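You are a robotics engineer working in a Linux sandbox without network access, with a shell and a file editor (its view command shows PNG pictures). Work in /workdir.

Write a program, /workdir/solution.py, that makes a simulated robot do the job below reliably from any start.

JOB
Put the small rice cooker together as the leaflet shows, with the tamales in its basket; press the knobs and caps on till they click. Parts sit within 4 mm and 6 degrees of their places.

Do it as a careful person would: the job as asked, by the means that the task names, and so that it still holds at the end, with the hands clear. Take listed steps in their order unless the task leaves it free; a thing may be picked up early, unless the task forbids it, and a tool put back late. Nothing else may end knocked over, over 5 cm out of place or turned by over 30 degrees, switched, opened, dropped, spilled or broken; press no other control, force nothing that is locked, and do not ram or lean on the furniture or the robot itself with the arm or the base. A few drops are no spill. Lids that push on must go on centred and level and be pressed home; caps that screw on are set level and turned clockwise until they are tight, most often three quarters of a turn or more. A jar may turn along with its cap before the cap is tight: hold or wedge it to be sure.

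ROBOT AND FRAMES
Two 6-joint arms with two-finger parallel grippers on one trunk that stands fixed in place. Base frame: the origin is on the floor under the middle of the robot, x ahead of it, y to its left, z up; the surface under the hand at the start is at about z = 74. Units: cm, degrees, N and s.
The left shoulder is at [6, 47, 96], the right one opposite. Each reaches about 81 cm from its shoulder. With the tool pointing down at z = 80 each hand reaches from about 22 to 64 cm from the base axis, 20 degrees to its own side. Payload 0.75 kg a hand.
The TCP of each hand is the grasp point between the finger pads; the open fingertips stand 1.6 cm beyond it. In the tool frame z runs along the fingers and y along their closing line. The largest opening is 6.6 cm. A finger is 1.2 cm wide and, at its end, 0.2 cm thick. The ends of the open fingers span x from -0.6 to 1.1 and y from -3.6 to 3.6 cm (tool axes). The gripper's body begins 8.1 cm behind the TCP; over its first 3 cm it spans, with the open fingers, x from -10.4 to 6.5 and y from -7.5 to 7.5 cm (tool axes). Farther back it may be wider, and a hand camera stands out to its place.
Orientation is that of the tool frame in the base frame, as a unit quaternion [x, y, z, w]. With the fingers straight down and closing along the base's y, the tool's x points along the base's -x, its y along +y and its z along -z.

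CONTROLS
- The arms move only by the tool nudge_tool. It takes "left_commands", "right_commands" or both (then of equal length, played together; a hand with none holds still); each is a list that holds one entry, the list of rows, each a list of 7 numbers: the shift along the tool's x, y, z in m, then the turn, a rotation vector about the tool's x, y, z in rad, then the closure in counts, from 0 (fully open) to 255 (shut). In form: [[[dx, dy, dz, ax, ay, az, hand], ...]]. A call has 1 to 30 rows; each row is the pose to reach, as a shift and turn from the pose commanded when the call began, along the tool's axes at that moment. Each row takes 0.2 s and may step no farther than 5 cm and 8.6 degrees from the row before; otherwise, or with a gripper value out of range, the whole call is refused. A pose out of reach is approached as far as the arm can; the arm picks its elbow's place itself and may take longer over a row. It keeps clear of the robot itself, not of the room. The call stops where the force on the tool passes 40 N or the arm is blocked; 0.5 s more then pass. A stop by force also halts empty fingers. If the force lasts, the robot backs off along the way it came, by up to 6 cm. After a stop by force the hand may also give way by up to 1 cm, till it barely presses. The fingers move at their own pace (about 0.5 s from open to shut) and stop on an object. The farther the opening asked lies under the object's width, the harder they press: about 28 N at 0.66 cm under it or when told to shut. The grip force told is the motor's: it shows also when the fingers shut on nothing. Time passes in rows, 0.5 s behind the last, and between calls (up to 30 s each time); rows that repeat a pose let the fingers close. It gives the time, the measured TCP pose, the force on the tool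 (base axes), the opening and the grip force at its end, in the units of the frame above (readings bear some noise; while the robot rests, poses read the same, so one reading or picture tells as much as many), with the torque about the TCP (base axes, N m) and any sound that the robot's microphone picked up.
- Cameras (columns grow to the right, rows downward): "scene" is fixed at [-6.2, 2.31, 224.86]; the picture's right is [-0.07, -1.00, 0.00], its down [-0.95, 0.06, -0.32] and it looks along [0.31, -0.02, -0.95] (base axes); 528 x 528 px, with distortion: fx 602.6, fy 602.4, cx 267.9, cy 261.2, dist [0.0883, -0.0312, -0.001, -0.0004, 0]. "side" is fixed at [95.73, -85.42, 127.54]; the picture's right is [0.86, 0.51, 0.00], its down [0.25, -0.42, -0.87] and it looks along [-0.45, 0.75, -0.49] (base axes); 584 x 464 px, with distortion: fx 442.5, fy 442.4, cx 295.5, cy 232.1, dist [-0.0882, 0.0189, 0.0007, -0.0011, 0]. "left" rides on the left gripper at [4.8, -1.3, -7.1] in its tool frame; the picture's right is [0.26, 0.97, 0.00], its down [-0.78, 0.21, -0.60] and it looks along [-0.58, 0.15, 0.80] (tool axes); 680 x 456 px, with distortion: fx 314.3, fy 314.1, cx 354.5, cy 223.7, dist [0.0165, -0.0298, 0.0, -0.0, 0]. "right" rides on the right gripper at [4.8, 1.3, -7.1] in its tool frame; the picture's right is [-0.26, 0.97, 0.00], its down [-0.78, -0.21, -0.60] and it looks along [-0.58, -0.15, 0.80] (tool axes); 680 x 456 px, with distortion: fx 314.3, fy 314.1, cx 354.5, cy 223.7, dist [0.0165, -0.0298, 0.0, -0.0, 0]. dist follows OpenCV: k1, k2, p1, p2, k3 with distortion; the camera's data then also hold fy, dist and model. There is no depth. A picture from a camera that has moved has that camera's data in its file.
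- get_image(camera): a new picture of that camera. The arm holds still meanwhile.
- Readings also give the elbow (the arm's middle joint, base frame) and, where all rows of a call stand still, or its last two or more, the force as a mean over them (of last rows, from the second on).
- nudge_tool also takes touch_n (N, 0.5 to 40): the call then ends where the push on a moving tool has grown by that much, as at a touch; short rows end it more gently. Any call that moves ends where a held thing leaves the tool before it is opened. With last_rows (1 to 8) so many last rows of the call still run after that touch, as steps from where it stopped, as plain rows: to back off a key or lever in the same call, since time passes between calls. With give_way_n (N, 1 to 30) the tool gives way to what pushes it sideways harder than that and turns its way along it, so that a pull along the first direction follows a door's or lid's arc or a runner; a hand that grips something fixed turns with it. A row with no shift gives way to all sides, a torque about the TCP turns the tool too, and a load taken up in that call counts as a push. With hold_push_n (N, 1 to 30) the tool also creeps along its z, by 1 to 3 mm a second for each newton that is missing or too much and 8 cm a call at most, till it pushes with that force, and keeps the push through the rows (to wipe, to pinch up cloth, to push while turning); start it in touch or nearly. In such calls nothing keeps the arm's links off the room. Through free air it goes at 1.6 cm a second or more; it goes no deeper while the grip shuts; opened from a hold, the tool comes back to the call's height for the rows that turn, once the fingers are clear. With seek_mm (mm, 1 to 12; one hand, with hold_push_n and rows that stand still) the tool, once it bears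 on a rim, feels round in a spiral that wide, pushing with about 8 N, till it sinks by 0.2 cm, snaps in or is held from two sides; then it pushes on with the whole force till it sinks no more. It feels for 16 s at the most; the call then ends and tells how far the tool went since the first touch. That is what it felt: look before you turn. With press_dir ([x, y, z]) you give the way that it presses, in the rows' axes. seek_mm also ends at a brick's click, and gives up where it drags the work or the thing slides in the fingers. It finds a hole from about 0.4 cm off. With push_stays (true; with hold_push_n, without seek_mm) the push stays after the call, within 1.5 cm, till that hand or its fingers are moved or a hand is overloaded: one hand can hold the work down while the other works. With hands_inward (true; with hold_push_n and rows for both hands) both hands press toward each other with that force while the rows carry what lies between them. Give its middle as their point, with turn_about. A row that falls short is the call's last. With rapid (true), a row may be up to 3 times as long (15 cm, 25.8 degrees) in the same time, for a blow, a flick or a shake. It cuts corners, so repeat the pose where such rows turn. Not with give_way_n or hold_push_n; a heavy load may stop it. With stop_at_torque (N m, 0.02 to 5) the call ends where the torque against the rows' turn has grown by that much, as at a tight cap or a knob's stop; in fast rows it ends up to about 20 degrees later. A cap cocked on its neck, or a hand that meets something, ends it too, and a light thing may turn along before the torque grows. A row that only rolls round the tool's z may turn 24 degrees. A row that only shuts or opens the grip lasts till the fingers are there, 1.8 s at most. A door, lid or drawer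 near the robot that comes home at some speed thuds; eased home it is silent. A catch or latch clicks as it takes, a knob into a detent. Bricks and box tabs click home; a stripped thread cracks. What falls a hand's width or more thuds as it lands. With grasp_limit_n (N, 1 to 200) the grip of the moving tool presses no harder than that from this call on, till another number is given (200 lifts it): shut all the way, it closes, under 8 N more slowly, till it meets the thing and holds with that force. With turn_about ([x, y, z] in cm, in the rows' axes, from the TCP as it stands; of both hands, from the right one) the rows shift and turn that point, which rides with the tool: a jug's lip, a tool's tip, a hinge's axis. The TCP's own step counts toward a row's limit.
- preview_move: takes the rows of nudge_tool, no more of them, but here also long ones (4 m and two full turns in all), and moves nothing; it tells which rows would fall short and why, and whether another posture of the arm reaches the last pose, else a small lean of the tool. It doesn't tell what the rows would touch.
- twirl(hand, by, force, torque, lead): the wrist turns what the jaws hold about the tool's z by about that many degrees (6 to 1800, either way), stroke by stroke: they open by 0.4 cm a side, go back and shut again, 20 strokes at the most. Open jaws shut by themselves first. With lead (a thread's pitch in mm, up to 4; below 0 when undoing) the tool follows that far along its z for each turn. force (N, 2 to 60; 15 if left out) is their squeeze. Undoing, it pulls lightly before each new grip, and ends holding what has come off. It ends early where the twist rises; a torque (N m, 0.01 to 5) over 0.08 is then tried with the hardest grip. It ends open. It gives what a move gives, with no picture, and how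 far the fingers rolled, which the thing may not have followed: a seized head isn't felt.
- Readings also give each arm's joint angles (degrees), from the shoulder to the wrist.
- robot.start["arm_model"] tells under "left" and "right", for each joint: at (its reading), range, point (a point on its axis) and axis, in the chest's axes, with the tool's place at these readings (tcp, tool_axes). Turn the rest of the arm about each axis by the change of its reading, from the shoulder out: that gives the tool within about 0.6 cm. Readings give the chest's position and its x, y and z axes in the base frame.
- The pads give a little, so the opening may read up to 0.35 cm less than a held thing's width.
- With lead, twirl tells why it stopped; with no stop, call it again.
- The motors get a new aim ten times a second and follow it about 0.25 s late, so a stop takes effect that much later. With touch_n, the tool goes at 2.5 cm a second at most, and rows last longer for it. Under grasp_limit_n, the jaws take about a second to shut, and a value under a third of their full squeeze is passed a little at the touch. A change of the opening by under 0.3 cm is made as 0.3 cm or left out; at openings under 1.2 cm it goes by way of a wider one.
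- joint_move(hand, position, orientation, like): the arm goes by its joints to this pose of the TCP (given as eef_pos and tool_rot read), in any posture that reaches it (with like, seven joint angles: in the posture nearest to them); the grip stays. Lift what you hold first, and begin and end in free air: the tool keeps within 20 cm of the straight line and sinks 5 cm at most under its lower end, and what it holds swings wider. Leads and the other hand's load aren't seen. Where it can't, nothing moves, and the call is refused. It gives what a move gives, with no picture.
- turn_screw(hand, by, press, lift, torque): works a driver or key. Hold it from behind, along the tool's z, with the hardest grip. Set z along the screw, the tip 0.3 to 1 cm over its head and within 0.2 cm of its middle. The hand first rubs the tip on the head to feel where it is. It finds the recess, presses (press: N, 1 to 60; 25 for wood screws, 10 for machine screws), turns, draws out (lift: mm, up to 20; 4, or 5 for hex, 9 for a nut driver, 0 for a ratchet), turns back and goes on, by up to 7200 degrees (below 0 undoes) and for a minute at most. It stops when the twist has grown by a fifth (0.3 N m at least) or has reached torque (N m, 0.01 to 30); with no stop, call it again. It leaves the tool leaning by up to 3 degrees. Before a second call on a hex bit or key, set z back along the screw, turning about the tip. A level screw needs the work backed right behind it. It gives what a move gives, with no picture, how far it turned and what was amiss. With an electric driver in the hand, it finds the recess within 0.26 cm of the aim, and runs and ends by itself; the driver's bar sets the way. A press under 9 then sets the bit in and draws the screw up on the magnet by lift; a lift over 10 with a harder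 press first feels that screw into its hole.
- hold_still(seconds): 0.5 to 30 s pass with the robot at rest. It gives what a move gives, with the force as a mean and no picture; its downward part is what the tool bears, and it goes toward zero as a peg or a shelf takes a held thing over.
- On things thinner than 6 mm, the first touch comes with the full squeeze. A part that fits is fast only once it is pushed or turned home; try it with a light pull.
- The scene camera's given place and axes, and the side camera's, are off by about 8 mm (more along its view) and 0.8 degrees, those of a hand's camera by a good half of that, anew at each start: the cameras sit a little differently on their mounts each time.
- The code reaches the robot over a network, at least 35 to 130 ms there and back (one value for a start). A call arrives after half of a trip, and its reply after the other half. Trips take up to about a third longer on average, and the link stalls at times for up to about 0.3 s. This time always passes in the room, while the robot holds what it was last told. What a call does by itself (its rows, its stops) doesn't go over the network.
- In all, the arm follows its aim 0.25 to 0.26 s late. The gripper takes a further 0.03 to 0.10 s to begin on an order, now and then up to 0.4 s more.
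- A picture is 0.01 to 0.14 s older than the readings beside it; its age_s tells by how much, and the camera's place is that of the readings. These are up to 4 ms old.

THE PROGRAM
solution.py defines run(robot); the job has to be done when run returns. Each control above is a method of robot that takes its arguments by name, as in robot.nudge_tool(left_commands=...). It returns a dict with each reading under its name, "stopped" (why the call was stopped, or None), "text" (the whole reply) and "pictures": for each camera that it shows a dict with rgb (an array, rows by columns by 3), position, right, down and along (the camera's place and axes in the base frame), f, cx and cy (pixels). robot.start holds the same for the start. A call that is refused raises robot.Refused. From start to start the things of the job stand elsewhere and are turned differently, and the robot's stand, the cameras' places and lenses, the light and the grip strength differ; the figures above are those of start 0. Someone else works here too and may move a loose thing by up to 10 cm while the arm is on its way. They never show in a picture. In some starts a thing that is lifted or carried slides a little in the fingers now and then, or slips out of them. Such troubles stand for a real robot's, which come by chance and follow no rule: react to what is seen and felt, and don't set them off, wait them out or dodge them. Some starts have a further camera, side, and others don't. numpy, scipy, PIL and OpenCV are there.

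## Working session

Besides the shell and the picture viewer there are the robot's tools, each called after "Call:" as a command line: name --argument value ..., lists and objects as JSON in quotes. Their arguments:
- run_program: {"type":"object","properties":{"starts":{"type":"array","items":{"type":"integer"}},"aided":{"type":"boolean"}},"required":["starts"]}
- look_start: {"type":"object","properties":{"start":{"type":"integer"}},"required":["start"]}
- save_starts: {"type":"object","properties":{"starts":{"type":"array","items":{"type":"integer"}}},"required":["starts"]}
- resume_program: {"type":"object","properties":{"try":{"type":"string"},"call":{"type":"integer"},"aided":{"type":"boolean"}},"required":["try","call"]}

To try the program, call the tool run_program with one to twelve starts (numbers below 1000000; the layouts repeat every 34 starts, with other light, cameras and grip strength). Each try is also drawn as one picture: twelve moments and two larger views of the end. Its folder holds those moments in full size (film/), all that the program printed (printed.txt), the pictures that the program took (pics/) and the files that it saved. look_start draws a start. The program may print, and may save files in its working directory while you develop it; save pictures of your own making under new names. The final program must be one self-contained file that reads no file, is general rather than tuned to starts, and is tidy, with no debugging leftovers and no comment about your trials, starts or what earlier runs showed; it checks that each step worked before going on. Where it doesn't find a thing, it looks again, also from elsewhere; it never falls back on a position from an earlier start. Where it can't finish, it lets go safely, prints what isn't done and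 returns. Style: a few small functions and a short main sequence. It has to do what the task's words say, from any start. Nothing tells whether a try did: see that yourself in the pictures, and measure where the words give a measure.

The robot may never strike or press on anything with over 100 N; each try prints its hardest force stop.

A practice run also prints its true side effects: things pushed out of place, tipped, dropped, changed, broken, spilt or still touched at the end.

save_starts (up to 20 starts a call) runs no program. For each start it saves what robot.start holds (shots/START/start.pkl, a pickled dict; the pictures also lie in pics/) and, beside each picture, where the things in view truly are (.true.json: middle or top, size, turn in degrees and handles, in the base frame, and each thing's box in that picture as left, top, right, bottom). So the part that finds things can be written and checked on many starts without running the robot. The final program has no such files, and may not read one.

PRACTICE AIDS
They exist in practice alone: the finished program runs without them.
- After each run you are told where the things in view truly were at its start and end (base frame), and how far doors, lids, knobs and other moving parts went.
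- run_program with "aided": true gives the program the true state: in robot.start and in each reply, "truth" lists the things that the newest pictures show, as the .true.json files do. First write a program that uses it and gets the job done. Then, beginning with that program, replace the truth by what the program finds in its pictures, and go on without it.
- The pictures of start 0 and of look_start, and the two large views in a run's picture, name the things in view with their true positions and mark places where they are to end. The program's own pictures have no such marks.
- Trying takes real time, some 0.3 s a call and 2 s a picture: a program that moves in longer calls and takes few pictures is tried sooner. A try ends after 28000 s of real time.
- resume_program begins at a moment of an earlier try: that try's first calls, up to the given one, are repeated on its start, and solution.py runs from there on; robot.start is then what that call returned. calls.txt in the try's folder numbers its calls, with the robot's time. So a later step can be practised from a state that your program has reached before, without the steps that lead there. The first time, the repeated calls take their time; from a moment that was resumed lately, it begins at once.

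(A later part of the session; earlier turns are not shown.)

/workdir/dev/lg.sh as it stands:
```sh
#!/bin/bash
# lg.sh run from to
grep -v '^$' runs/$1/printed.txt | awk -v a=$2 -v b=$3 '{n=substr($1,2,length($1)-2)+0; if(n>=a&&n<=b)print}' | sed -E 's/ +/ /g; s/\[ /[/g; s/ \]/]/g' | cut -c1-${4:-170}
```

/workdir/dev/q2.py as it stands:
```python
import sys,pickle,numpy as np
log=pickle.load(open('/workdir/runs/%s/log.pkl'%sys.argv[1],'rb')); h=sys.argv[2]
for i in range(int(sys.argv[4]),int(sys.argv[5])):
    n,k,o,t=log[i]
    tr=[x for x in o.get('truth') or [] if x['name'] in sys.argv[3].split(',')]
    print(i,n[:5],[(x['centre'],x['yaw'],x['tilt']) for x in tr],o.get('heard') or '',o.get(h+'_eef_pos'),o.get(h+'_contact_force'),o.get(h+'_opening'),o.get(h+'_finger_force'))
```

Call:
run_program --starts '[5,9,18,11,19,21,23,29,30,33]' --aided true

```text
start 5: the program ran to its end; ended at 480 s after 314 calls; force stops 0; side effects: none; picture: runs/013_start5/film.png
truly, at the start (base frame, cm): small cooker body middle [46.8, -1.7, 79.7], turned -91.0 degrees; small inner pot middle [56.6, 20.9, 79.1], turned -92.0 degrees; steamer basket middle [56.6, -26.4, 76.9], turned -84.0 degrees; tamale middle [29.5, 18.1, 75.1], turned -90.0 degrees; tamale middle [38.3, 28.1, 75.5], turned 126.0 degrees; tamale middle [44.4, 17.9, 75.5], turned -92.0 degrees; inner lid middle [39.9, -48.0, 77.0], turned -163.0 degrees; outer lid middle [41.9, 42.8, 76.4], turned -95.0 degrees; float valve middle [55.5, 49.3, 75.3], turned -33.0 degrees; drip cup middle [29.0, -31.6, 76.4], turned 39.0 degrees; paddle holder middle [66.3, -12.1, 77.0], turned 171.0 degrees; rice paddle middle [39.8, -29.9, 82.9], turned 126.0 degrees; lid knob middle [63.5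, 32.2, 75.5], turned -158.0 degrees; vent cap middle [71.5, -40.0, 74.8], turned -16.0 degrees; timer knob middle [31.0, 1.1, 74.9], turned -84.0 degrees; button cap middle [60.2, 54.2, 74.8], turned -150.0 degrees
truly, at the end (base frame, cm): small cooker body middle [46.8, -1.7, 79.7], turned -92.0 degrees; small inner pot middle [49.3, -2.0, 82.7], turned 177.0 degrees; steamer basket middle [46.3, 25.5, 76.9], turned 49.0 degrees; tamale middle [28.4, 18.5, 75.1], turned -102.0 degrees; tamale middle [43.3, 23.4, 75.8], turned 167.0 degrees; tamale middle [52.4, -5.2, 79.5], turned -135.0 degrees; inner lid middle [39.9, -48.0, 77.0], turned -163.0 degrees; outer lid middle [41.9, 42.8, 76.4], turned -95.0 degrees; float valve middle [55.5, 49.3, 75.3], turned -33.0 degrees; drip cup middle [29.0, -31.6, 76.4], turned 39.0 degrees; paddle holder middle [66.3, -12.1, 77.0], turned 171.0 degrees; rice paddle middle [39.8, -29.9, 82.9], turned 126.0 degrees; lid knob middle [63.5, 32.2, 75.5], turned -158.0 degrees; vent cap middle [71.5, -40.0, 74.8], turned -16.0 degrees; timer knob middle [36.7, 1.1, 78.9], turned -174.0 degrees; button cap middle [36.5, -4.1, 78.8], turned 130.0 degrees

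start 9: the program ran to its end; ended at 635 s after 429 calls; force stops 0; side effects: none; picture: runs/013_start9/film.png
truly, at the start (base frame, cm): small cooker body middle [48.7, -0.4, 79.7], turned -88.0 degrees; small inner pot middle [54.4, 23.7, 79.1], turned -87.0 degrees; steamer basket middle [56.4, -25.2, 76.9], turned -88.0 degrees; tamale middle [31.2, 0.1, 75.1], turned -59.0 degrees; tamale middle [37.4, 19.4, 75.5], turned -87.0 degrees; tamale middle [42.5, 19.6, 75.5], turned -87.0 degrees; inner lid middle [46.3, -47.8, 77.0], turned -136.0 degrees; outer lid middle [38.4, 36.3, 76.4], turned -87.0 degrees; float valve middle [54.6, 45.0, 75.7], turned -26.0 degrees; drip cup middle [31.8, -9.1, 76.4], turned -85.0 degrees; paddle holder middle [42.1, -17.3, 77.4], turned -94.0 degrees; rice paddle middle [68.2, -54.8, 82.5], turned -58.0 degrees; lid knob middle [60.8, 43.3, 75.5], turned 27.0 degrees; vent cap middle [28.8, -32.9, 74.8], turned -153.0 degrees; timer knob middle [34.2, -25.7, 75.3], turned -100.0 degrees; button cap middle [56.1, 35.7, 75.2], turned -85.0 degrees
truly, at the end (base frame, cm): small cooker body middle [48.7, -0.4, 79.7], turned -88.0 degrees; small inner pot middle [51.3, -0.5, 82.7], turned 163.0 degrees; steamer basket middle [51.2, -0.4, 89.1], turned -89.0 degrees; tamale middle [51.2, -0.4, 89.0], turned -88.0 degrees; tamale middle [55.4, -0.2, 89.0], turned -88.0 degrees; tamale middle [46.6, -0.3, 89.0], turned -87.0 degrees; inner lid middle [51.1, -0.4, 93.5], turned -175.0 degrees; outer lid middle [51.1, -0.4, 93.1], turned -84.0 degrees; float valve middle [50.5, 5.1, 93.6], turned -111.0 degrees; drip cup middle [42.6, 8.6, 81.6], turned -132.0 degrees; paddle holder middle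 [43.2, -10.0, 80.9], turned -179.0 degrees; rice paddle middle [43.1, -9.9, 86.9], turned -40.0 degrees; lid knob middle [51.1, -0.4, 96.2], turned 49.0 degrees; vent cap middle [51.7, -5.9, 94.4], turned 143.0 degrees; timer knob middle [38.4, 1.7, 78.9], turned 172.0 degrees; button cap middle [38.6, -3.5, 78.8], turned -73.0 degrees

start 18: the program ran to its end; ended at 542 s after 313 calls; force stops 0; side effects: none; picture: runs/013_start18/film.png
truly, at the start (base frame, cm): small cooker body middle [47.4, 8.1, 79.7], turned -90.0 degrees; small inner pot middle [55.4, 32.0, 79.1], turned -90.0 degrees; steamer basket middle [56.9, -18.5, 76.9], turned -172.0 degrees; tamale middle [30.2, 22.2, 75.4], turned -122.0 degrees; tamale middle [32.2, 31.1, 75.5], turned 164.0 degrees; tamale middle [43.2, 30.2, 75.5], turned -91.0 degrees; inner lid middle [37.6, -29.7, 77.0], turned -90.0 degrees; outer lid middle [40.0, 45.4, 76.4], turned -90.0 degrees; float valve middle [66.4, 47.8, 75.3], turned -164.0 degrees; drip cup middle [33.7, -11.7, 76.8], turned 60.0 degrees; paddle holder middle [41.2, -8.8, 77.4], turned 77.0 degrees; rice paddle middle [71.9, -40.3, 82.5], turned 51.0 degrees; lid knob middle [59.6, 55.6, 75.4], turned 128.0 degrees; vent cap middle [76.3, -33.1, 74.8], turned 117.0 degrees; timer knob middle [31.3, 14.0, 74.9], turned -160.0 degrees; button cap middle [28.0, 42.0, 74.8], turned 1.0 degrees
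truly, at the end (base frame, cm): small cooker body middle [47.3, 8.1, 79.7], turned -90.0 degrees; small inner pot middle [49.9, 8.1, 82.7], turned 179.0 degrees; steamer basket middle [49.8, 8.0, 89.1], turned -89.0 degrees; tamale middle [49.6, 7.9, 89.0], turned -88.0 degrees; tamale middle [45.3, 7.6, 89.0], turned 91.0 degrees; tamale middle [53.7, 8.3, 89.0], turned -88.0 degrees; inner lid middle [49.7, 7.9, 93.5], turned -149.0 degrees; outer lid middle [49.6, 8.0, 93.1], turned -90.0 degrees; float valve middle [49.6, 13.5, 93.6], turned 166.0 degrees; drip cup middle [33.7, -11.7, 76.8], turned 60.0 degrees; paddle holder middle [41.2, -8.8, 77.4], turned 77.0 degrees; rice paddle middle [71.9, -40.3, 82.5], turned 51.0 degrees; lid knob middle [59.6, 55.6, 75.4], turned 128.0 degrees; vent cap middle [83.4, -29.5, 74.8], turned 119.0 degrees; timer knob middle [37.2, 10.6, 78.9], turned 111.0 degrees; button cap middle [37.1, 5.4, 78.8], turned 112.0 degrees

start 11: the program ran to its end; ended at 670 s after 452 calls; force stops 0; side effects: none; picture: runs/013_start11/film.png
truly, at the start (base frame, cm): small cooker body middle [48.5, -0.1, 79.7], turned -88.0 degrees; small inner pot middle [55.4, 22.0, 79.1], turned -90.0 degrees; steamer basket middle [55.6, -30.0, 76.9], turned -89.0 degrees; tamale middle [30.3, -2.6, 75.1], turned -128.0 degrees; tamale middle [38.2, 18.5, 75.5], turned -90.0 degrees; tamale middle [43.3, 18.5, 75.5], turned -90.0 degrees; inner lid middle [40.6, -53.2, 77.0], turned -104.0 degrees; outer lid middle [40.0, 35.4, 76.4], turned -90.0 degrees; float valve middle [67.7, 42.0, 75.3], turned -36.0 degrees; drip cup middle [29.6, -33.5, 76.4], turned -145.0 degrees; paddle holder middle [41.1,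 -36.6, 77.4], turned -40.0 degrees; rice paddle middle [62.0, -51.1, 82.9], turned -5.0 degrees; lid knob middle [56.0, 39.3, 75.5], turned 25.0 degrees; vent cap middle [65.6, -45.0, 75.1], turned -167.0 degrees; timer knob middle [40.6, -26.0, 75.3], turned 110.0 degrees; button cap middle [52.0, 48.4, 74.8], turned 16.0 degrees
truly, at the end (base frame, cm): small cooker body middle [48.5, -0.1, 79.7], turned -88.0 degrees; small inner pot middle [50.9, -0.1, 82.7], turned -178.0 degrees; steamer basket middle [50.8, 0.0, 89.1], turned -93.0 degrees; tamale middle [50.6, -0.4, 89.0], turned -90.0 degrees; tamale middle [54.8, -0.5, 89.0], turned -92.0 degrees; tamale middle [46.5, 0.1, 89.0], turned -93.0 degrees; inner lid middle [50.7, 0.0, 93.5], turned -151.0 degrees; outer lid middle [50.7, 0.1, 93.1], turned -87.0 degrees; float valve middle [50.4, 5.6, 93.6], turned -104.0 degrees; drip cup middle [42.5, 8.8, 81.6], turned 88.0 degrees; paddle holder middle [43.0, -9.7, 80.9], turned -123.0 degrees; rice paddle middle [43.0, -9.7, 86.9], turned -40.0 degrees; lid knob middle [50.7, 0.0, 96.2], turned -61.0 degrees; vent cap middle [51.0, -5.4, 94.4], turned -104.0 degrees; timer knob middle [38.2, 2.0, 78.9], turned 22.0 degrees; button cap middle [38.4, -3.2, 78.8], turned -72.0 degrees

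start 19: the program ran to its end; ended at 480 s after 269 calls; force stops 0; side effects: none; picture: runs/013_start19/film.png
truly, at the start (base frame, cm): small cooker body middle [47.7, -0.7, 79.7], turned -88.0 degrees; small inner pot middle [54.8, 23.6, 79.1], turned -87.0 degrees; steamer basket middle [62.7, -24.8, 76.9], turned 169.0 degrees; tamale middle [29.7, 19.2, 75.4], turned 95.0 degrees; tamale middle [37.8, 19.3, 75.5], turned -87.0 degrees; tamale middle [42.9, 19.5, 75.5], turned -87.0 degrees; inner lid middle [39.2, -42.4, 77.0], turned 86.0 degrees; outer lid middle [38.8, 36.2, 76.4], turned -87.0 degrees; float valve middle [60.1, 44.9, 75.7], turned -56.0 degrees; drip cup middle [34.3, -23.4, 76.8], turned 2.0 degrees; paddle holder middle [30.5, -3.6, 77.0], turned -12.0 degrees; rice paddle middle [55.5, -44.1, 82.9], turned 41.0 degrees; lid knob middle [51.8, 35.6, 75.5], turned 152.0 degrees; vent cap middle [53.7, -53.8, 74.8], turned -57.0 degrees; timer knob middle [31.0, -12.4, 74.9], turned 30.0 degrees; button cap middle [65.1, 41.9, 74.8], turned -160.0 degrees
truly, at the end (base frame, cm): small cooker body middle [47.7, -0.7, 79.7], turned -88.0 degrees; small inner pot middle [50.2, -0.6, 82.7], turned 152.0 degrees; steamer basket middle [50.1, -0.5, 89.1], turned -84.0 degrees; tamale middle [50.3, -0.6, 89.0], turned 92.0 degrees; tamale middle [45.9, -0.8, 89.0], turned -88.0 degrees; tamale middle [54.2, 0.3, 89.0], turned -83.0 degrees; inner lid middle [39.2, -42.4, 77.0], turned 86.0 degrees; outer lid middle [38.8, 36.2, 76.4], turned -87.0 degrees; float valve middle [60.1, 44.9, 75.7], turned -56.0 degrees; drip cup middle [34.3, -23.4, 76.8], turned 2.0 degrees; paddle holder middle [30.5,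 -3.6, 77.0], turned -12.0 degrees; rice paddle middle [55.5, -44.1, 82.9], turned 41.0 degrees; lid knob middle [51.8, 35.6, 75.5], turned 152.0 degrees; vent cap middle [53.7, -53.8, 74.8], turned -57.0 degrees; timer knob middle [37.4, 1.3, 78.9], turned -54.0 degrees; button cap middle [37.6, -3.9, 78.8], turned 126.0 degrees

start 21: the program ran to its end; ended at 700 s after 442 calls; force stops 0; side effects: none; picture: runs/013_start21/film.png
truly, at the start (base frame, cm): small cooker body middle [47.0, -0.8, 79.7], turned -91.0 degrees; small inner pot middle [55.9, 22.2, 79.1], turned -91.0 degrees; steamer basket middle [56.0, -28.0, 76.9], turned -91.0 degrees; tamale middle [33.5, 19.3, 75.5], turned -91.0 degrees; tamale middle [38.6, 19.2, 75.5], turned -91.0 degrees; tamale middle [43.7, 19.0, 75.5], turned -91.0 degrees; inner lid middle [40.2, -41.3, 77.0], turned -91.0 degrees; outer lid middle [37.6, 45.4, 76.3], turned -141.0 degrees; float valve middle [54.5, 48.0, 75.3], turned -13.0 degrees; drip cup middle [30.9, -26.5, 76.7], turned 127.0 degrees; paddle holder middle [53.1, -43.0, 77.4], turned 112.0 degrees; rice paddle middle [41.6, -27.8, 82.9], turned 29.0 degrees; lid knob middle [56.9, 54.3, 75.1], turned -75.0 degrees; vent cap middle [64.8, -49.8, 75.1], turned 83.0 degrees; timer knob middle [30.1, 1.9, 74.9], turned -162.0 degrees; button cap middle [41.1, 28.0, 75.2], turned -10.0 degrees
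truly, at the end (base frame, cm): small cooker body middle [47.0, -0.8, 79.7], turned -91.0 degrees; small inner pot middle [49.5, -0.9, 82.7], turned 176.0 degrees; steamer basket middle [49.3, -0.8, 89.1], turned -89.0 degrees; tamale middle [45.0, -0.6, 89.0], turned -89.0 degrees; tamale middle [53.4, -0.4, 89.0], turned -89.0 degrees; inner lid middle [49.2, -0.8, 93.5], turned -169.0 degrees; outer lid middle [49.2, -0.8, 93.1], turned -88.0 degrees; float valve middle [49.1, 4.7, 93.6], turned -1.0 degrees; drip cup middle [41.3, 8.4, 81.6], turned 16.0 degrees; paddle holder middle [41.1, -10.1, 80.9], turned 24.0 degrees; rice paddle middle [41.0, -10.1, 86.9], turned -43.0 degrees; lid knob middle [49.2, -0.8, 96.2], turned -165.0 degrees; vent cap middle [49.4, -6.3, 94.4], turned 114.0 degrees; timer knob middle [36.8, 1.8, 78.9], turned 107.0 degrees; button cap middle [36.7, -3.4, 78.8], turned -99.0 degrees; pot mat middle [48.1, 29.4, 74.7], turned -91.0 degrees

start 23: the program ran to its end; ended at 306 s after 179 calls; force stops 0; side effects: none; picture: runs/013_start23/film.png
truly, at the start (base frame, cm): small cooker body middle [47.5, -1.4, 79.7], turned -88.0 degrees; small inner pot middle [54.9, 22.5, 79.1], turned -89.0 degrees; steamer basket middle [72.0, -27.4, 76.7], turned 1.0 degrees; tamale middle [28.8, 6.4, 75.1], turned -86.0 degrees; tamale middle [37.8, 18.6, 75.5], turned -89.0 degrees; tamale middle [42.9, 18.7, 75.5], turned -89.0 degrees; inner lid middle [41.0, -40.0, 77.0], turned -95.0 degrees; outer lid middle [39.2, 35.6, 76.4], turned -89.0 degrees; float valve middle [60.9, 52.2, 75.3], turned -149.0 degrees; drip cup middle [44.6, -18.3, 76.8], turned 12.0 degrees; paddle holder middle [54.4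, -45.2, 77.4], turned -59.0 degrees; rice paddle middle [57.1, -35.9, 82.9], turned -179.0 degrees; lid knob middle [60.8, 36.3, 75.5], turned -120.0 degrees; vent cap middle [63.8, -49.8, 75.2], turned 25.0 degrees; timer knob middle [28.1, -28.4, 74.9], turned -71.0 degrees; button cap middle [54.9, 42.0, 75.2], turned -46.0 degrees
truly, at the end (base frame, cm): small cooker body middle [47.5, -1.5, 79.7], turned -88.0 degrees; small inner pot middle [50.1, -1.6, 82.7], turned -180.0 degrees; steamer basket middle [49.9, -1.6, 89.1], turned 92.0 degrees; tamale middle [28.8, 6.4, 75.1], turned -86.0 degrees; tamale middle [37.8, 18.6, 75.5], turned -89.0 degrees; tamale middle [54.3, -1.7, 89.0], turned -89.0 degrees; inner lid middle [41.0, -40.0, 77.0], turned -95.0 degrees; outer lid middle [39.2, 35.6, 76.4], turned -89.0 degrees; float valve middle [60.9, 52.2, 75.3], turned -149.0 degrees; drip cup middle [44.6, -18.3, 76.8], turned 12.0 degrees; paddle holder middle [54.4, -45.2, 77.4], turned -59.0 degrees; rice paddle middle [57.1, -35.9, 82.9], turned -179.0 degrees; lid knob middle [60.8, 36.3, 75.5], turned -120.0 degrees; vent cap middle [63.8, -49.8, 75.2], turned 25.0 degrees; timer knob middle [37.2, 0.7, 78.9], turned -160.0 degrees; button cap middle [37.4, -4.5, 78.8], turned -124.0 degrees

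start 29: the program ran to its end; ended at 644 s after 431 calls; force stops 0; side effects: none; picture: runs/013_start29/film.png
truly, at the start (base frame, cm): small cooker body middle [48.7, -4.1, 79.7], turned -92.0 degrees; small inner pot middle [53.8, 19.2, 79.1], turned -93.0 degrees; steamer basket middle [55.2, -26.2, 76.9], turned -90.0 degrees; tamale middle [30.4, 12.5, 75.5], turned -90.0 degrees; tamale middle [35.8, 19.7, 75.5], turned 69.0 degrees; tamale middle [41.5, 16.4, 75.5], turned -93.0 degrees; inner lid middle [45.7, -49.4, 77.0], turned 177.0 degrees; outer lid middle [39.6, 38.5, 76.4], turned 172.0 degrees; float valve middle [30.4, 26.3, 75.7], turned -88.0 degrees; drip cup middle [30.9, -11.7, 76.4], turned 161.0 degrees; paddle holder middle [30.2, -2.0, 77.0], turned 19.0 degrees; rice paddle middle [70.2, -51.9, 82.5], turned 108.0 degrees; lid knob middle [54.7, 49.2, 75.1], turned -170.0 degrees; vent cap middle [70.7, -26.8, 74.8], turned 25.0 degrees; timer knob middle [32.3, -32.4, 75.3], turned -5.0 degrees; button cap middle [65.0, 40.6, 74.8], turned 138.0 degrees
truly, at the end (base frame, cm): small cooker body middle [48.7, -4.0, 79.7], turned -92.0 degrees; small inner pot middle [51.6, -4.2, 82.7], turned 176.0 degrees; steamer basket middle [51.6, -4.0, 89.1], turned -91.0 degrees; tamale middle [51.7, -4.1, 89.0], turned -92.0 degrees; tamale middle [55.9, -3.8, 89.0], turned 88.0 degrees; tamale middle [47.5, -3.5, 89.0], turned -91.0 degrees; inner lid middle [51.8, -3.8, 93.7], turned 117.0 degrees; outer lid middle [51.8, -3.9, 93.3], turned -91.0 degrees; float valve middle [51.9, 1.5, 93.9], turned -160.0 degrees; drip cup middle [43.3, 5.3, 81.6], turned 119.0 degrees; paddle holder middle [42.8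, -13.2, 80.9], turned -72.0 degrees; rice paddle middle [42.8, -13.1, 86.9], turned 136.0 degrees; lid knob middle [51.7, -3.9, 96.4], turned 37.0 degrees; vent cap middle [51.6, -9.4, 94.5], turned 5.0 degrees; timer knob middle [38.6, -1.3, 78.9], turned -98.0 degrees; button cap middle [38.5, -6.5, 78.8], turned 46.0 degrees

start 30: the program ran to its end; ended at 658 s after 439 calls; force stops 0; side effects: none; picture: runs/013_start30/film.png
truly, at the start (base frame, cm): small cooker body middle [47.1, -3.8, 79.7], turned -88.0 degrees; small inner pot middle [55.5, 23.2, 79.1], turned -89.0 degrees; steamer basket middle [57.0, -26.4, 76.9], turned 1.0 degrees; tamale middle [33.2, 19.3, 75.5], turned -89.0 degrees; tamale middle [38.3, 19.4, 75.5], turned -89.0 degrees; tamale middle [43.4, 19.5, 75.5], turned -89.0 degrees; inner lid middle [37.0, -47.9, 77.0], turned 80.0 degrees; outer lid middle [39.8, 36.3, 76.4], turned -89.0 degrees; float valve middle [58.7, 11.6, 75.3], turned -96.0 degrees; drip cup middle [29.7, -29.1, 76.6], turned -173.0 degrees; paddle holder middle [30.0, -12.6, 77.0], turned 100.0 degrees; rice paddle middle [67.8, -42.6, 82.5], turned 128.0 degrees; lid knob middle [61.9, 43.7, 75.5], turned 51.0 degrees; vent cap middle [43.8, -21.2, 75.2], turned 132.0 degrees; timer knob middle [51.5, -40.6, 75.3], turned 44.0 degrees; button cap middle [31.4, 7.2, 74.8], turned 74.0 degrees
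truly, at the end (base frame, cm): small cooker body middle [47.1, -3.8, 79.7], turned -88.0 degrees; small inner pot middle [49.9, -3.6, 82.7], turned -65.0 degrees; steamer basket middle [49.9, -3.5, 89.1], turned -87.0 degrees; tamale middle [49.7, -3.6, 89.0], turned -87.0 degrees; tamale middle [45.4, -3.8, 89.0], turned -87.0 degrees; tamale middle [54.0, -3.1, 89.0], turned -88.0 degrees; inner lid middle [49.7, -3.6, 93.5], turned 44.0 degrees; outer lid middle [49.8, -3.5, 93.1], turned -87.0 degrees; float valve middle [49.5, 1.9, 93.6], turned -94.0 degrees; drip cup middle [41.0, 5.2, 81.6], turned 61.0 degrees; paddle holder middle [41.8, -13.4, 80.9], turned 13.0 degrees; rice paddle middle [41.7, -13.3, 86.9], turned 141.0 degrees; lid knob middle [49.7, -3.6, 96.2], turned -36.0 degrees; vent cap middle [50.1, -9.0, 94.4], turned 48.0 degrees; timer knob middle [36.8, -1.7, 78.9], turned -44.0 degrees; button cap middle [37.1, -6.9, 78.8], turned -13.0 degrees

start 33: the program ran to its end; ended at 819 s after 559 calls; force stops 0; side effects: none; picture: runs/013_start33/film.png
truly, at the start (base frame, cm): small cooker body middle [48.1, -0.6, 79.7], turned -91.0 degrees; small inner pot middle [56.7, 25.4, 79.1], turned -90.0 degrees; steamer basket middle [55.0, -28.0, 76.9], turned -90.0 degrees; tamale middle [30.3, 1.9, 75.1], turned 71.0 degrees; tamale middle [39.5, 22.0, 75.5], turned -90.0 degrees; tamale middle [44.6, 22.0, 75.5], turned -90.0 degrees; inner lid middle [35.0, -46.9, 77.0], turned -106.0 degrees; outer lid middle [37.3, 39.0, 76.4], turned 91.0 degrees; float valve middle [51.1, 41.8, 75.7], turned 42.0 degrees; drip cup middle [31.9, -25.3, 76.8], turned 120.0 degrees; paddle holder middle [69.8, -27.4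, 77.0], turned 145.0 degrees; rice paddle middle [55.7, -40.6, 82.9], turned -30.0 degrees; lid knob middle [62.3, 41.2, 75.5], turned -166.0 degrees; vent cap middle [48.8, -49.7, 75.2], turned 52.0 degrees; timer knob middle [32.4, -10.2, 74.9], turned -179.0 degrees; button cap middle [58.5, 48.7, 75.0], turned 89.0 degrees
truly, at the end (base frame, cm): small cooker body middle [48.1, -0.6, 79.7], turned -91.0 degrees; small inner pot middle [50.5, -0.8, 82.7], turned 180.0 degrees; steamer basket middle [50.4, -0.8, 89.1], turned -91.0 degrees; tamale middle [50.5, -0.8, 89.0], turned 89.0 degrees; inner lid middle [50.3, -0.8, 93.5], turned -75.0 degrees; outer lid middle [50.3, -0.8, 93.1], turned -90.0 degrees; float valve middle [50.4, 4.7, 93.6], turned -51.0 degrees; drip cup middle [42.5, 8.6, 81.6], turned -159.0 degrees; paddle holder middle [42.3, -10.0, 80.9], turned 137.0 degrees; rice paddle middle [42.3, -10.1, 86.9], turned 138.0 degrees; lid knob middle [50.3, -0.8, 96.2], turned 105.0 degrees; vent cap middle [50.3, -6.3, 94.4], turned -8.0 degrees; timer knob middle [37.9, 2.0, 78.9], turned 88.0 degrees; button cap middle [37.8, -3.2, 78.8], turned -2.0 degrees; pot mat middle [48.7, 32.5, 74.7], turned -90.0 degrees; lid mat middle [47.2, -34.8, 75.9], turned -90.0 degrees
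```

```bash
cd /workdir; for s in 5 9 18 11 19 21 23 29 30 33; do echo "== $s"; grep -E "TROUBLE|Trouble|Error|search|inspect|heard [^s]|ALL DONE" runs/013_start$s/printed.txt | cut -c1-200 | uniq -f1 | head -24; done
```

```text
== 5
[211] TROUBLE the tamale is not to be seen in its place
[216] inspect tamale 0.16  | err [ 16.68 -11.21  13.97] T180
[221] search tamale 2 0.23
[226] search tamale 4 0.14
[236] search tamale 8 0.45
[256] heard thud
[259] TROUBLE the tamale is not to be seen in its place
[264] inspect tamale 0.23  | err [-7.07  3.18  9.61] T0
[269] search tamale 2 0.28
[274] search tamale 4 0.25
[284] search tamale 8 0.38
[300] search tamale 14 0.31
[300] TROUBLE no arm can take the tamale to its place
    raise Trouble(f"the {part.name} could not be put in its place")
<run_path>.Trouble: the tamale could not be put in its place
== 9
ALL DONE
== 18
[290] TROUBLE the vent cap is not where it was
[297] search vent cap 2 0.6
[297] TROUBLE no arm can take the vent cap to its place
    raise Trouble(f"the {part.name} could not be put in its place")
<run_path>.Trouble: the vent cap could not be put in its place
== 11
[196] TROUBLE the right arm cannot reach there
ALL DONE
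== 19
[223] TROUBLE the tamale is not where it was
[229] search tamale 2 0.41
[251] TROUBLE no arm can take the inner lid to its place
    raise Trouble(f"the {part.name} could not be put in its place")
<run_path>.Trouble: the inner lid could not be put in its place
== 21
ALL DONE
== 23
[163] TROUBLE no arm can take the tamale to its place
    raise Trouble(f"the {part.name} could not be put in its place")
<run_path>.Trouble: the tamale could not be put in its place
== 29
ALL DONE
== 30
ALL DONE
== 33
[261] TROUBLE the right arm cannot reach there
ALL DONE
```

```bash
cd /workdir; dev/lg.sh 013_start5 0 37 | tr '\n' ';'; echo; dev/lg.sh 013_start5 100 300 200 | grep -v held
```

```text
[5] find body 0.67;[5] find basket 0.58;[5] find pot 0.64;[5] find outer lid 0.68;[5] find inner lid 0.5;[37] find leaflet 0.79;[37] find drip cup 0.64;[37] find vent cap 0.69;[37] find button cap 0.58;[37] find float valve 0.57;[37] find paddle holder 0.64;[37] find lid knob 0.53;[37] find paddle 0.59;[37] find timer knob 0.55;[37] find tamale 0.68;[37] find paddle socket 0.56;[37] find valve socket 0.23;[37] find tamale 0.67;[37] find tamale 0.39;[37] checkpoint 0 t=60;[37] plan timer knob left 0.0 True tilt 20.0 lean 0.0 0.0;Traceback (most recent call last):; File "solution.py", line 1655, in run; fit_part(cell,step,part); checkpoint(cell,str(i+1),i+1); ~~~~~~~~^^^^^^^^^^^^^^^^; File "solution.py", line 1567, in fit_part; raise Trouble(f"the {part.name} could not be put in its place");<run_path>.Trouble: the tamale could not be put in its place;
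[101] over pot 0.64 off [-0.21 0.4 10.77] t0.5 y0.0 | err [0.06 -0.05 0.1] T1 z14.5 hand [0.04 -0.07 0.03] [1.9 -0.2 0.3]
[104] over pot 0.56 off [-0.14 -0.01 8.8] t0.5 y0.0 | err [0.18 0.08 0.03] T1 z12.6 hand [0.03 -0.07 0.06] [2. 0.1 0.1]
[107] peck [0.11 0.12 6.59] of 7.050000000000009 F 1.8 [1.9, -2.9, 1.2]
[108] down pot 0.00 off [0.09 0. 0.58] t0.3 y0.0 hand [0.03 -0.07 0.06] [2. 0.1 0.1]
[112] placed pot 0.69 off [0.1 0.09 -0.01] t0.1 y0.0 | err [0.17 -0.04 -0.08] T0 z4.0
[112] checkpoint 3 t=176
[112] plan basket right 0.0 True tilt 20.0 lean 0.0 0.0
[116] pick basket 0.53 | err [0.73 0.25 -0.01] T0
[119] pick basket 0.55 | err [0.72 0.23 -0.01] T0
[120] grip 0.25 34.1 [0.02 0.08 -0.11]
[127] over basket 0.66 off [0.26 0.14 3.29] t0.5 y0.2 | err [0.05 -0.15 -0.08] T0 z11.9 hand [0.07 -0.11 0.01] [1. -0.3 -0.9]
[130] over basket 0.58 off [0.06 0.17 1.76] t0.5 y0.5 | err [0.15 -0.22 -0.11] T0 z10.5 hand [0.04 -0.1 0.06] [1.3 -0.5 -1.5]
[133] peck [0.07 -0.06 0.05] of 0.6 F 1.1 [2.4, 4.2, 5.4]
[133] down basket 0.00 off [0.04 0.09 0.12] t0.5 y-0.0 hand [0.04 -0.1 0.06] [1.3 -0.5 -1.5]
[137] placed basket 0.50 off [0.21 0.45 -0.1] t2.6 y0.5 | err [0.62 -0.61 -0.58] T4 z8.4
[137] plan basket right 0.0 True tilt 20.0 lean 0.0 -0.0
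[141] pick basket 0.54 | err [0.71 -0.61 -0.59] T4
[144] pick basket 0.51 | err [0.68 -0.58 -0.55] T4
[146] grip 0.2 33.5 [0.16 0.05 0.03]
[152] over basket 0.63 off [0.03 -0.27 3.03] t1.2 y0.1 | err [0.24 -0.44 -0.34] T2 z11.6 hand [-0.15 -0.13 -0.06] [-0.4 1.2 -0.8]
[155] over basket 0.58 off [0.03 0.27 2.19] t0.4 y0.5 | err [0.44 -0.39 -0.28] T1 z11.0 hand [-0.2 -0.11 -0.03] [-0.3 0.6 -1.5]
[158] peck [0.12 -0.06 0.2] of 0.6000000000000142 F 1.7 [2.4, 2.9, 5.1]
[158] down basket 0.00 off [0.04 0.13 0.24] t0.4 y0.1 hand [-0.2 -0.11 -0.03] [-0.3 0.6 -1.5]
[162] placed basket 0.53 off [0.09 0.19 0.1] t2.0 y0.7 | err [0.52 -0.55 -0.37] T4 z8.4
[162] checkpoint 4 t=240
[162] plan tamale left 2.48 True tilt 35.0 lean 7.0 0.1
[166] pick tamale 0.66 | err [0.29 -0.61 0.01] T0
[169] pick tamale 0.60 | err [0.28 -0.64 0.] T0
[170] grip 2.65 6.6 [0.14 0.07 -0.11]
[177] over tamale 0.48 off [0.31 0.02 3.11] t6.8 y-0.1 | err [-0.02 -0.01 0.31] T8 z4.4 hand [-0.17 -0.03 0.08] [0.7 -2.8 0.9]
[180] over tamale 0.51 off [0.07 0.15 2.15] t7.3 y0.1 | err [0.1 -0.11 0.25] T9 z3.5 hand [-0.13 -0.02 0.16] [0.5 -1.4 0.7]
[182] down tamale 0.00 off [0.05 -0. 0.24] t7.1 y-0.2 hand [-0.13 -0.02 0.16] [0.5 -1.4 0.7]
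[186] placed tamale 0.67 off [-0.08 -0.17 -0.07] t1.2 y0.3 | err [-0.25 -0.07 0.14] T4 z1.6
[186] checkpoint 5 t=276
[186] plan tamale left 1.88 True tilt 20.0 lean 0.0 0.0
[191] pick tamale 0.62 | err [0.49 -0.76 -0.06] T0
[193] pick tamale 0.57 | err [0.5 -0.73 -0.07] T0
[194] grip 2.65 6.2 [-0.04 -0.02 0.]
[202] over tamale 0.62 off [0.25 0.46 3.4] t0.8 y-0.0 | err [0.07 -0.14 0.29] T0 z5.2 hand [-0.1 0.01 0.18] [0.7 -1.3 0.9]
[205] over tamale 0.49 off [-0.18 0.02 1.55] t0.3 y0.3 | err [0.04 -0.03 0.15] T1 z3.4 hand [-0.13 0.02 0.21] [0.8 -1.2 0.8]
[207] down tamale 0.00 off [0.16 -0.12 0.06] t0.6 y-0.1 hand [-0.13 0.02 0.21] [0.8 -1.2 0.8]
[211] placed tamale 0.28 off [-0.06 0. -0.01] t0.1 y-0.4 | err [0.02 0.16 -0.21] T3 z1.9
[211] TROUBLE the tamale is not to be seen in its place
[216] inspect tamale 0.16 | err [16.68 -11.21 13.97] T180
[221] search tamale 2 0.23
[226] search tamale 4 0.14
[236] search tamale 8 0.45
[236] plan tamale left 1.95 True tilt 20.0 lean 0.0 0.0
[239] pick tamale 0.57 | err [0.35 -0.73 -0.23] T180
[241] pick tamale 0.53 | err [0.36 -0.73 -0.14] T180
[242] grip 2.7 3.8 [-0.26 0.08 -0.28]
[250] over tamale 0.64 off [-0.12 -0.16 3.19] t0.3 y0.2 | err [-2.85 27.22 -12.52] T180 z16.8 hand [-0.03 0.01 0.02] [0.5 0.2 0.3]
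[253] over tamale 0.64 off [-0.22 0. 1.66] t0.4 y0.0 | err [-2.88 27.52 -12.45] T179 z15.2 hand [-0. 0.01 -0.01] [0.6 0. 0.3]
[255] down tamale 0.00 off [0.11 -0.14 0.01] t0.3 y-0.1 hand [-0. 0.01 -0.01] [0.6 0. 0.3]
[256] heard thud
[259] placed tamale 0.13 off [0. 0. -0.] t0.0 y0.0 | err [-10.38 30.78 -2.81] T0 z4.0
[259] TROUBLE the tamale is not to be seen in its place
[264] inspect tamale 0.23 | err [-7.07 3.18 9.61] T0
[269] search tamale 2 0.28
[274] search tamale 4 0.25
[284] search tamale 8 0.38
[300] search tamale 14 0.31
[300] TROUBLE no arm can take the tamale to its place
```

View /workdir/runs/013_start5/film.png

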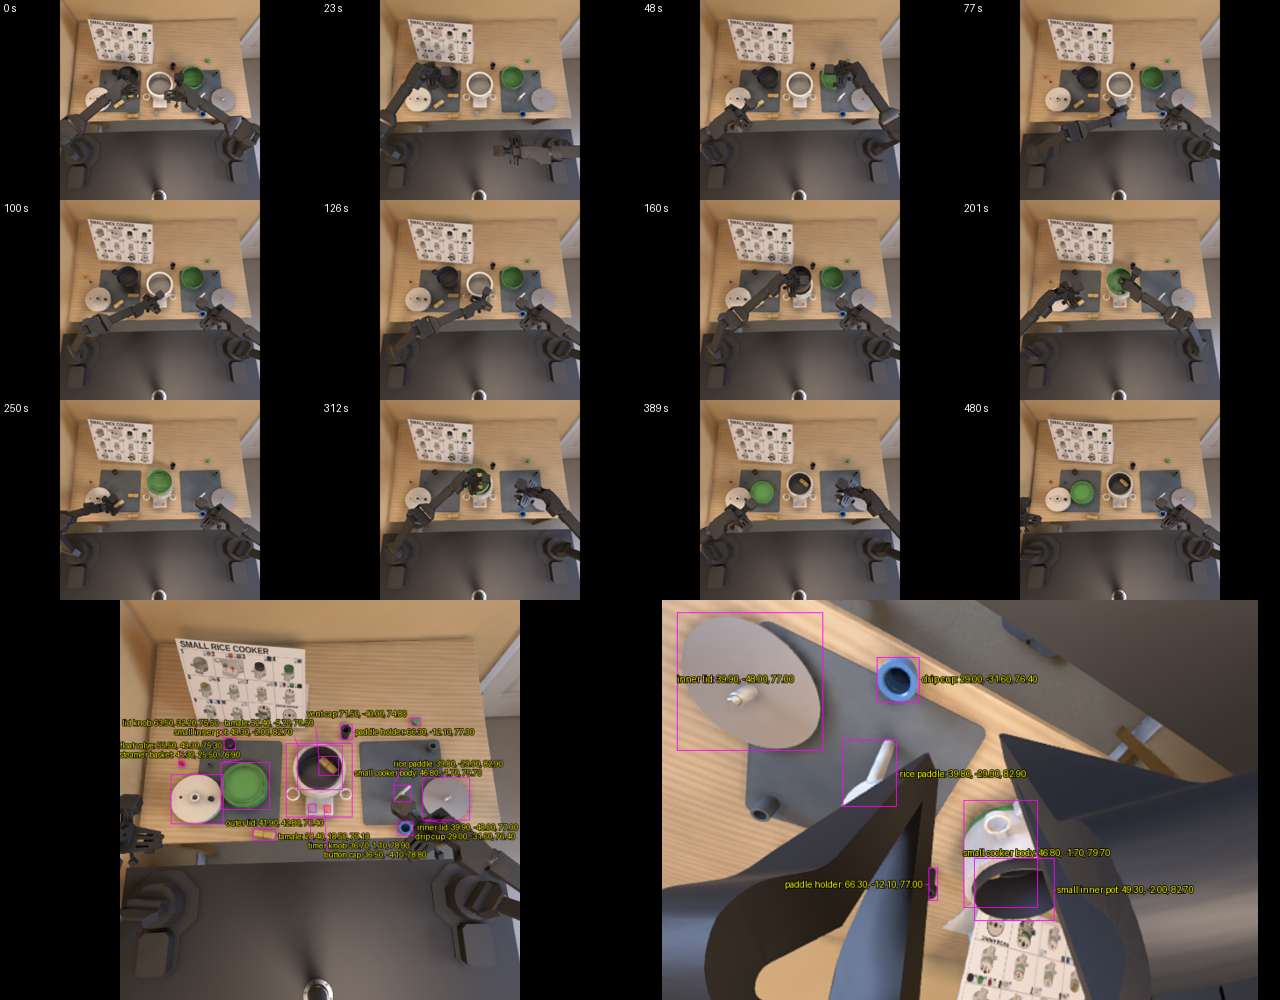

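```bash
cd /workdir; python dev/q2.py 013_start5 right "steamer basket,small inner pot" 126 138 | cut -c1-200;  python dev/q2.py 013_start5 right "steamer basket,small inner pot" 155 163 | cut -c1-200; python dev/q2.py 013_start5 left "steamer basket,tamale" 200 222 | cut -c1-260; for s in 9 18 11 19 21 23 29 30 33; do grep -E "(down|placed|peck.*) *basket|of 0.6" runs/013_start$s/printed.txt | sed -E 's/ +/ /g' | cut -c1-130; done
```

```text
126 get_i [([49.4, -2.0, 82.7], 176.0, 0), ([49.5, -2.1, 92.5], -87.0, 0)]  None None None None
127 get_i [([49.4, -2.0, 82.7], 176.0, 0), ([49.5, -2.1, 92.5], -87.0, 0)]  None None None None
128 nudge [([49.4, -2.0, 82.7], 176.0, 0), ([49.4, -1.8, 91.0], -87.0, 0)]  [45.61, -9.56, 93.27] [-2.0, -3.8, -0.8] 0.28 33.4
129 get_i [([49.4, -2.0, 82.7], 176.0, 0), ([49.4, -1.8, 91.0], -87.0, 0)]  None None None None
130 get_i [([49.4, -2.0, 82.7], 176.0, 0), ([49.4, -1.8, 91.0], -87.0, 0)]  None None None None
131 nudge [([49.4, -2.0, 82.7], 176.0, 0), ([49.2, -1.8, 90.9], -87.0, 1)]  [45.37, -9.53, 93.03] [10.3, 12.2, -1.2] 0.28 33.1
132 nudge [([49.4, -2.0, 82.7], 176.0, 0), ([49.1, -1.6, 90.3], -87.0, 1)]  [45.28, -9.33, 92.39] [1.4, 1.1, 1.1] 0.28 33.3
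133 nudge [([49.4, -2.0, 82.7], 176.0, 0), ([49.2, -1.7, 89.6], -87.0, 4)]  [45.44, -9.57, 91.48] [2.4, 4.2, 5.4] 0.28 33.0
134 nudge [([49.4, -2.0, 82.7], 176.0, 0), ([49.2, -1.7, 89.6], -87.0, 4)]  [45.4, -9.63, 91.46] [-3.8, -4.2, 0.3] 2.48 0.1
135 nudge [([49.4, -2.0, 82.7], 176.0, 0), ([49.2, -1.7, 89.6], -87.0, 4)]  [43.8, -8.89, 96.32] [3.0, 1.4, -3.6] 2.48 0.1
136 get_i [([49.4, -2.0, 82.7], 176.0, 0), ([49.2, -1.7, 89.6], -87.0, 4)]  None None None None
137 get_i [([49.4, -2.0, 82.7], 176.0, 0), ([49.2, -1.7, 89.6], -87.0, 4)]  None None None None
155 get_i [([49.4, -2.0, 82.7], 176.0, 0), ([49.2, -1.6, 91.6], -90.0, 1)]  None None None None
156 nudge [([49.4, -2.0, 82.7], 176.0, 0), ([48.9, -1.5, 91.0], -90.0, 1)]  [46.31, -9.78, 92.88] [3.1, 4.3, 2.0] 0.2 33.6
157 nudge [([49.4, -2.0, 82.7], 176.0, 0), ([49.0, -1.5, 90.6], -91.0, 2)]  [46.34, -9.77, 92.49] [0.6, -0.4, 1.7] 0.2 32.8
158 nudge [([49.4, -2.0, 82.7], 176.0, 0), ([49.1, -1.6, 89.8], -90.0, 2)]  [46.51, -9.89, 91.54] [2.4, 2.9, 5.1] 0.2 33.3
159 nudge [([49.4, -2.0, 82.7], 176.0, 0), ([49.1, -1.6, 89.6], -90.0, 4)]  [46.53, -9.92, 91.28] [-3.1, -3.2, 1.9] 2.4 0.1
160 nudge [([49.4, -2.0, 82.7], 176.0, 0), ([49.1, -1.6, 89.6], -90.0, 4)]  [44.85, -9.29, 96.01] [0.6, -1.1, -5.0] 2.4 0.1
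161 get_i [([49.4, -2.0, 82.7], 176.0, 0), ([49.1, -1.6, 89.6], -90.0, 4)]  None None None None
162 get_i [([49.4, -2.0, 82.7], 176.0, 0), ([49.1, -1.6, 89.6], -90.0, 4)]  None None None None
200 nudge [([48.7, -1.5, 89.7], -90.0, 4), ([29.5, 18.1, 75.1], -90.0, 0), ([53.0, -1.3, 89.3], 91.0, 4), ([44.8, -1.5, 92.6], -90.0, 0)]  [44.71, -2.62, 94.76] [13.7, -15.1, 2.0] 2.65 6.5
201 get_i [([48.7, -1.5, 89.7], -90.0, 4), ([29.5, 18.1, 75.1], -90.0, 0), ([53.0, -1.3, 89.3], 91.0, 4), ([44.8, -1.5, 92.6], -90.0, 0)]  None None None None
202 get_i [([48.7, -1.5, 89.7], -90.0, 4), ([29.5, 18.1, 75.1], -90.0, 0), ([53.0, -1.3, 89.3], 91.0, 4), ([44.8, -1.5, 92.6], -90.0, 0)]  None None None None
203 nudge [([48.7, -1.5, 89.7], -90.0, 4), ([29.5, 18.1, 75.1], -90.0, 0), ([53.0, -1.3, 89.3], 91.0, 4), ([44.4, -1.2, 90.9], -90.0, 1)]  [44.31, -2.3, 92.96] [14.9, -16.2, 1.9] 2.65 6.4
204 get_i [([48.7, -1.5, 89.7], -90.0, 4), ([29.5, 18.1, 75.1], -90.0, 0), ([53.0, -1.3, 89.3], 91.0, 4), ([44.4, -1.2, 90.9], -90.0, 1)]  None None None None
205 get_i [([48.7, -1.5, 89.7], -90.0, 4), ([29.5, 18.1, 75.1], -90.0, 0), ([53.0, -1.3, 89.3], 91.0, 4), ([44.4, -1.2, 90.9], -90.0, 1)]  None None None None
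206 nudge [([48.7, -1.5, 89.7], -90.0, 4), ([29.5, 18.1, 75.1], -90.0, 0), ([53.0, -1.3, 89.3], 91.0, 4), ([44.2, -1.4, 90.1], -91.0, 1)]  [44.12, -2.54, 92.19] [-1.0, 1.6, 1.4] 2.65 6.5
207 nudge [([48.7, -1.4, 89.8], -90.0, 3), ([29.5, 18.1, 75.1], -90.0, 0), ([53.0, -1.2, 89.4], 91.0, 3), ([44.3, -1.4, 89.8], -91.0, 2)]  [44.22, -2.6, 91.5] [9.0, -9.2, 10.0] 2.67 7.0
208 nudge [([48.5, -1.4, 89.8], -89.0, 2), ([29.5, 18.1, 75.1], -90.0, 0), ([52.7, -1.2, 89.5], 90.0, 2), ([44.2, -1.4, 89.8], -91.0, 2)]  [44.27, -2.56, 91.47] [0.0, -1.7, 5.2] 3.17 0.0
209 nudge [([48.4, 0.3, 94.0], -89.0, 3), ([29.5, 18.1, 75.1], -90.0, 0), ([52.7, 0.5, 93.7], 90.0, 3), ([44.2, 0.3, 94.0], -90.0, 3)]  [44.17, -0.86, 95.68] [4.9, -3.9, -5.4] 3.17 0.2
210 get_i [([48.4, 0.3, 94.0], -89.0, 3), ([29.5, 18.1, 75.1], -90.0, 0), ([52.7, 0.5, 93.7], 90.0, 3), ([44.2, 0.3, 94.0], -90.0, 3)]  None None None None
211 get_i [([48.5, 0.3, 94.0], -89.0, 3), ([29.5, 18.1, 75.1], -90.0, 0), ([52.7, 0.5, 93.7], 90.0, 3), ([44.2, 0.3, 94.0], -90.0, 3)]  None None None None
212 nudge [([48.5, 0.3, 94.1], -89.0, 3), ([29.5, 18.1, 75.1], -90.0, 0), ([52.7, 0.5, 93.8], 90.0, 3), ([44.2, 0.3, 94.1], -90.0, 3)]  [44.19, -0.85, 95.8] [4.2, -4.2, -5.4] 3.17 0.1
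213 nudge [([48.5, 0.3, 94.1], -89.0, 3), ([29.5, 18.1, 75.1], -90.0, 0), ([52.7, 0.5, 93.8], 90.0, 3), ([44.2, 0.3, 94.2], -90.0, 3)]  [44.19, -0.88, 95.84] [3.7, -4.9, -4.7] 3.17 0.1
214 nudge [([46.3, 25.5, 76.9], 49.0, 180), ([28.4, 18.5, 75.1], -102.0, 0), ([43.3, 23.4, 75.8], 167.0, 90), ([28.6, 9.3, 75.1], -161.0, 180)]  [35.67, 21.41, 105.32] [6.8, -4.6, 3.0] 3.2 0.0
215 get_i [([46.3, 25.5, 76.9], 49.0, 180), ([28.4, 18.5, 75.1], -102.0, 0), ([43.3, 23.4, 75.8], 167.0, 90), ([28.6, 9.3, 75.1], -161.0, 180)]  None None None None
216 get_i [([46.3, 25.5, 76.9], 49.0, 180), ([28.4, 18.5, 75.1], -102.0, 0), ([43.3, 23.4, 75.8], 167.0, 90), ([28.6, 9.3, 75.1], -161.0, 180)]  None None None None
217 nudge [([46.3, 25.5, 76.9], 49.0, 180), ([28.4, 18.5, 75.1], -102.0, 0), ([43.3, 23.4, 75.8], 167.0, 90), ([28.6, 9.3, 75.1], -161.0, 180)]  [22.26, 27.81, 106.18] [4.8, -4.6, 3.0] 3.2 0.1
218 nudge [([46.3, 25.5, 76.9], 49.0, 180), ([28.4, 18.5, 75.1], -102.0, 0), ([43.3, 23.4, 75.8], 167.0, 90), ([28.6, 9.3, 75.1], -161.0, 180)]  [22.22, 27.88, 106.15] [4.7, -5.4, 2.8] 3.2 0.0
219 get_i [([46.3, 25.5, 76.9], 49.0, 180), ([28.4, 18.5, 75.1], -102.0, 0), ([43.3, 23.4, 75.8], 167.0, 90), ([28.6, 9.3, 75.1], -161.0, 180)]  None None None None
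220 nudge [([46.3, 25.5, 76.9], 49.0, 180), ([28.4, 18.5, 75.1], -102.0, 0), ([43.3, 23.4, 75.8], 167.0, 90), ([28.6, 9.3, 75.1], -161.0, 180)]  [22.19, 27.92, 106.12] [3.3, -3.5, 1.4] 3.2 0.1
221 get_i [([46.3, 25.5, 76.9], 49.0, 180), ([28.4, 18.5, 75.1], -102.0, 0), ([43.3, 23.4, 75.8], 167.0, 90), ([28.6, 9.3, 75.1], -161.0, 180)]  None None None None
[158] down basket 0.00 off [0.09 0.12 0.18] t0.3 y-0.1 hand [-0.02 -0.04 -0.09] [0.7 0.8 0.8]
[162] placed basket 0.60 off [ 0.03 0.13 -0.02] t1.3 y0.3 | err [ 0.25 -0.03 0.01] T0 z8.6
[133] peck [-0.08 0.03 0.17] of 0.6 F 1.8 [1.3, 2.6, 2.8]
[133] down basket 0.00 off [-0.04 -0.1 0.22] t0.3 y0.1 hand [ 0.05 -0.1 0.04] [-1.4 0.3 0.6]
[137] placed basket 0.65 off [-0.06 -0.06 0.09] t1.2 y-0.3 | err [0.03 0.06 0.11] T0 z8.6
[133] peck [-0.01 0.1 0.07] of 0.6 F 2.2 [0.5, 0.9, 4.8]
[133] down basket 0.00 off [-0.11 -0.01 0.06] t0.5 y-0.1 hand [ 0.01 0.06 -0.02] [-0.9 -0.3 1.9]
[137] placed basket 0.57 off [-0.01 0.22 -0.16] t0.7 y-0.1 | err [ 0.18 -0. -0.13] T0 z8.6
[250] peck [0.04 0. 0.03] of 0.6999999999999857 F 0.0 [-5.1, -8.1, -0.6]
[160] peck [0.22 0.21 0.22] of 0.6 F -0.1 [0.6, 0.3, 1.6]
[163] down basket 0.00 off [-0.1 0.09 0.2 ] t0.4 y-0.2 hand [-0.2 0.07 0.23] [-1.5 -1.1 1.3]
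[167] placed basket 0.53 off [ 0.03 -0.03 -0.15] t0.6 y-0.7 | err [-0.21 -0.02 -0.12] T0 z8.6
[135] peck [-0.07 -0. 0.24] of 0.6 F -1.3 [1.8, 1.5, 2.8]
[136] down basket 0.00 off [ 0.03 -0.04 -0.09] t0.2 y0.1 hand [-0.18 -0.13 -0.01] [ 0.6 0.3 -1.4]
[140] placed basket 0.66 off [ 0.17 -0.05 -0.03] t0.7 y1.2 | err [ 0.08 -0.22 0. ] T0 z8.6
[135] peck [ 0.03 -0.2 0.03] of 0.6 F 1.7 [3.3, 2.3, 4.1]
[135] down basket 0.00 off [ 0.17 -0. 0.01] t0.2 y0.2 hand [ 0.19 0.03 -0.07] [-0.7 0.4 -0. ]
[139] placed basket 0.59 off [ 0.17 -0.07 0.01] t0.2 y0.2 | err [ 0.07 -0.14 0.04] T0 z8.6
[138] peck [0.2 0.12 0.45] of 0.6 F 1.7 [0.0, 1.5, 4.7]
[139] peck [0.18 0.03 0.22] of 0.6 F 1.7 [4.8, 5.6, 14.6]
[140] down basket 0.00 off [-0.07 0.17 0.21] t0.6 y0.2 hand [ 0.08 -0.02 0.12] [ 0.8 -0.5 -0.1]
[144] placed basket 0.65 off [-0.07 0.22 0.3 ] t1.3 y-0.1 | err [-0.09 0.06 -0.18] T3 z8.6
[135] peck [0.15 0.14 0.25] of 0.6 F 1.6 [2.3, 5.3, 12.3]
[137] down basket 0.00 off [-0.11 0.08 0.26] t0.5 y-0.1 hand [-0.03 0.05 -0.08] [-0.6 0.4 0.4]
[141] placed basket 0.58 off [0.18 0.35 0.26] t1.2 y-0.5 | err [-0.16 -0.15 -0.21] T4 z8.5
[161] peck [-0.1 -0.05 0.23] of 0.6 F -2.1 [-4.2, -5.1, 0.4]
[162] down basket 0.00 off [-0.14 0.2 0.15] t0.5 y-0.0 hand [ 0.1 -0.04 -0.18] [ 1. -1.1 0.5]
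[166] placed basket 0.55 off [ 0.03 0.13 -0.28] t0.5 y0.9 | err [ 0.09 -0.12 -0.24] T0 z8.6
[146] peck [0.03 0.09 0.11] of 0.6 F 2.6 [3.2, -0.1, 7.7]
[146] down basket 0.00 off [-0.1 0.02 0.09] t0.1 y0.0 hand [-0.04 0.07 -0.05] [-1.5 -0.2 -1.8]
[150] placed basket 0.61 off [-0.04 0.07 -0.12] t1.0 y-0.3 | err [ 0.11 -0.12 -0.09] T0 z8.6
```

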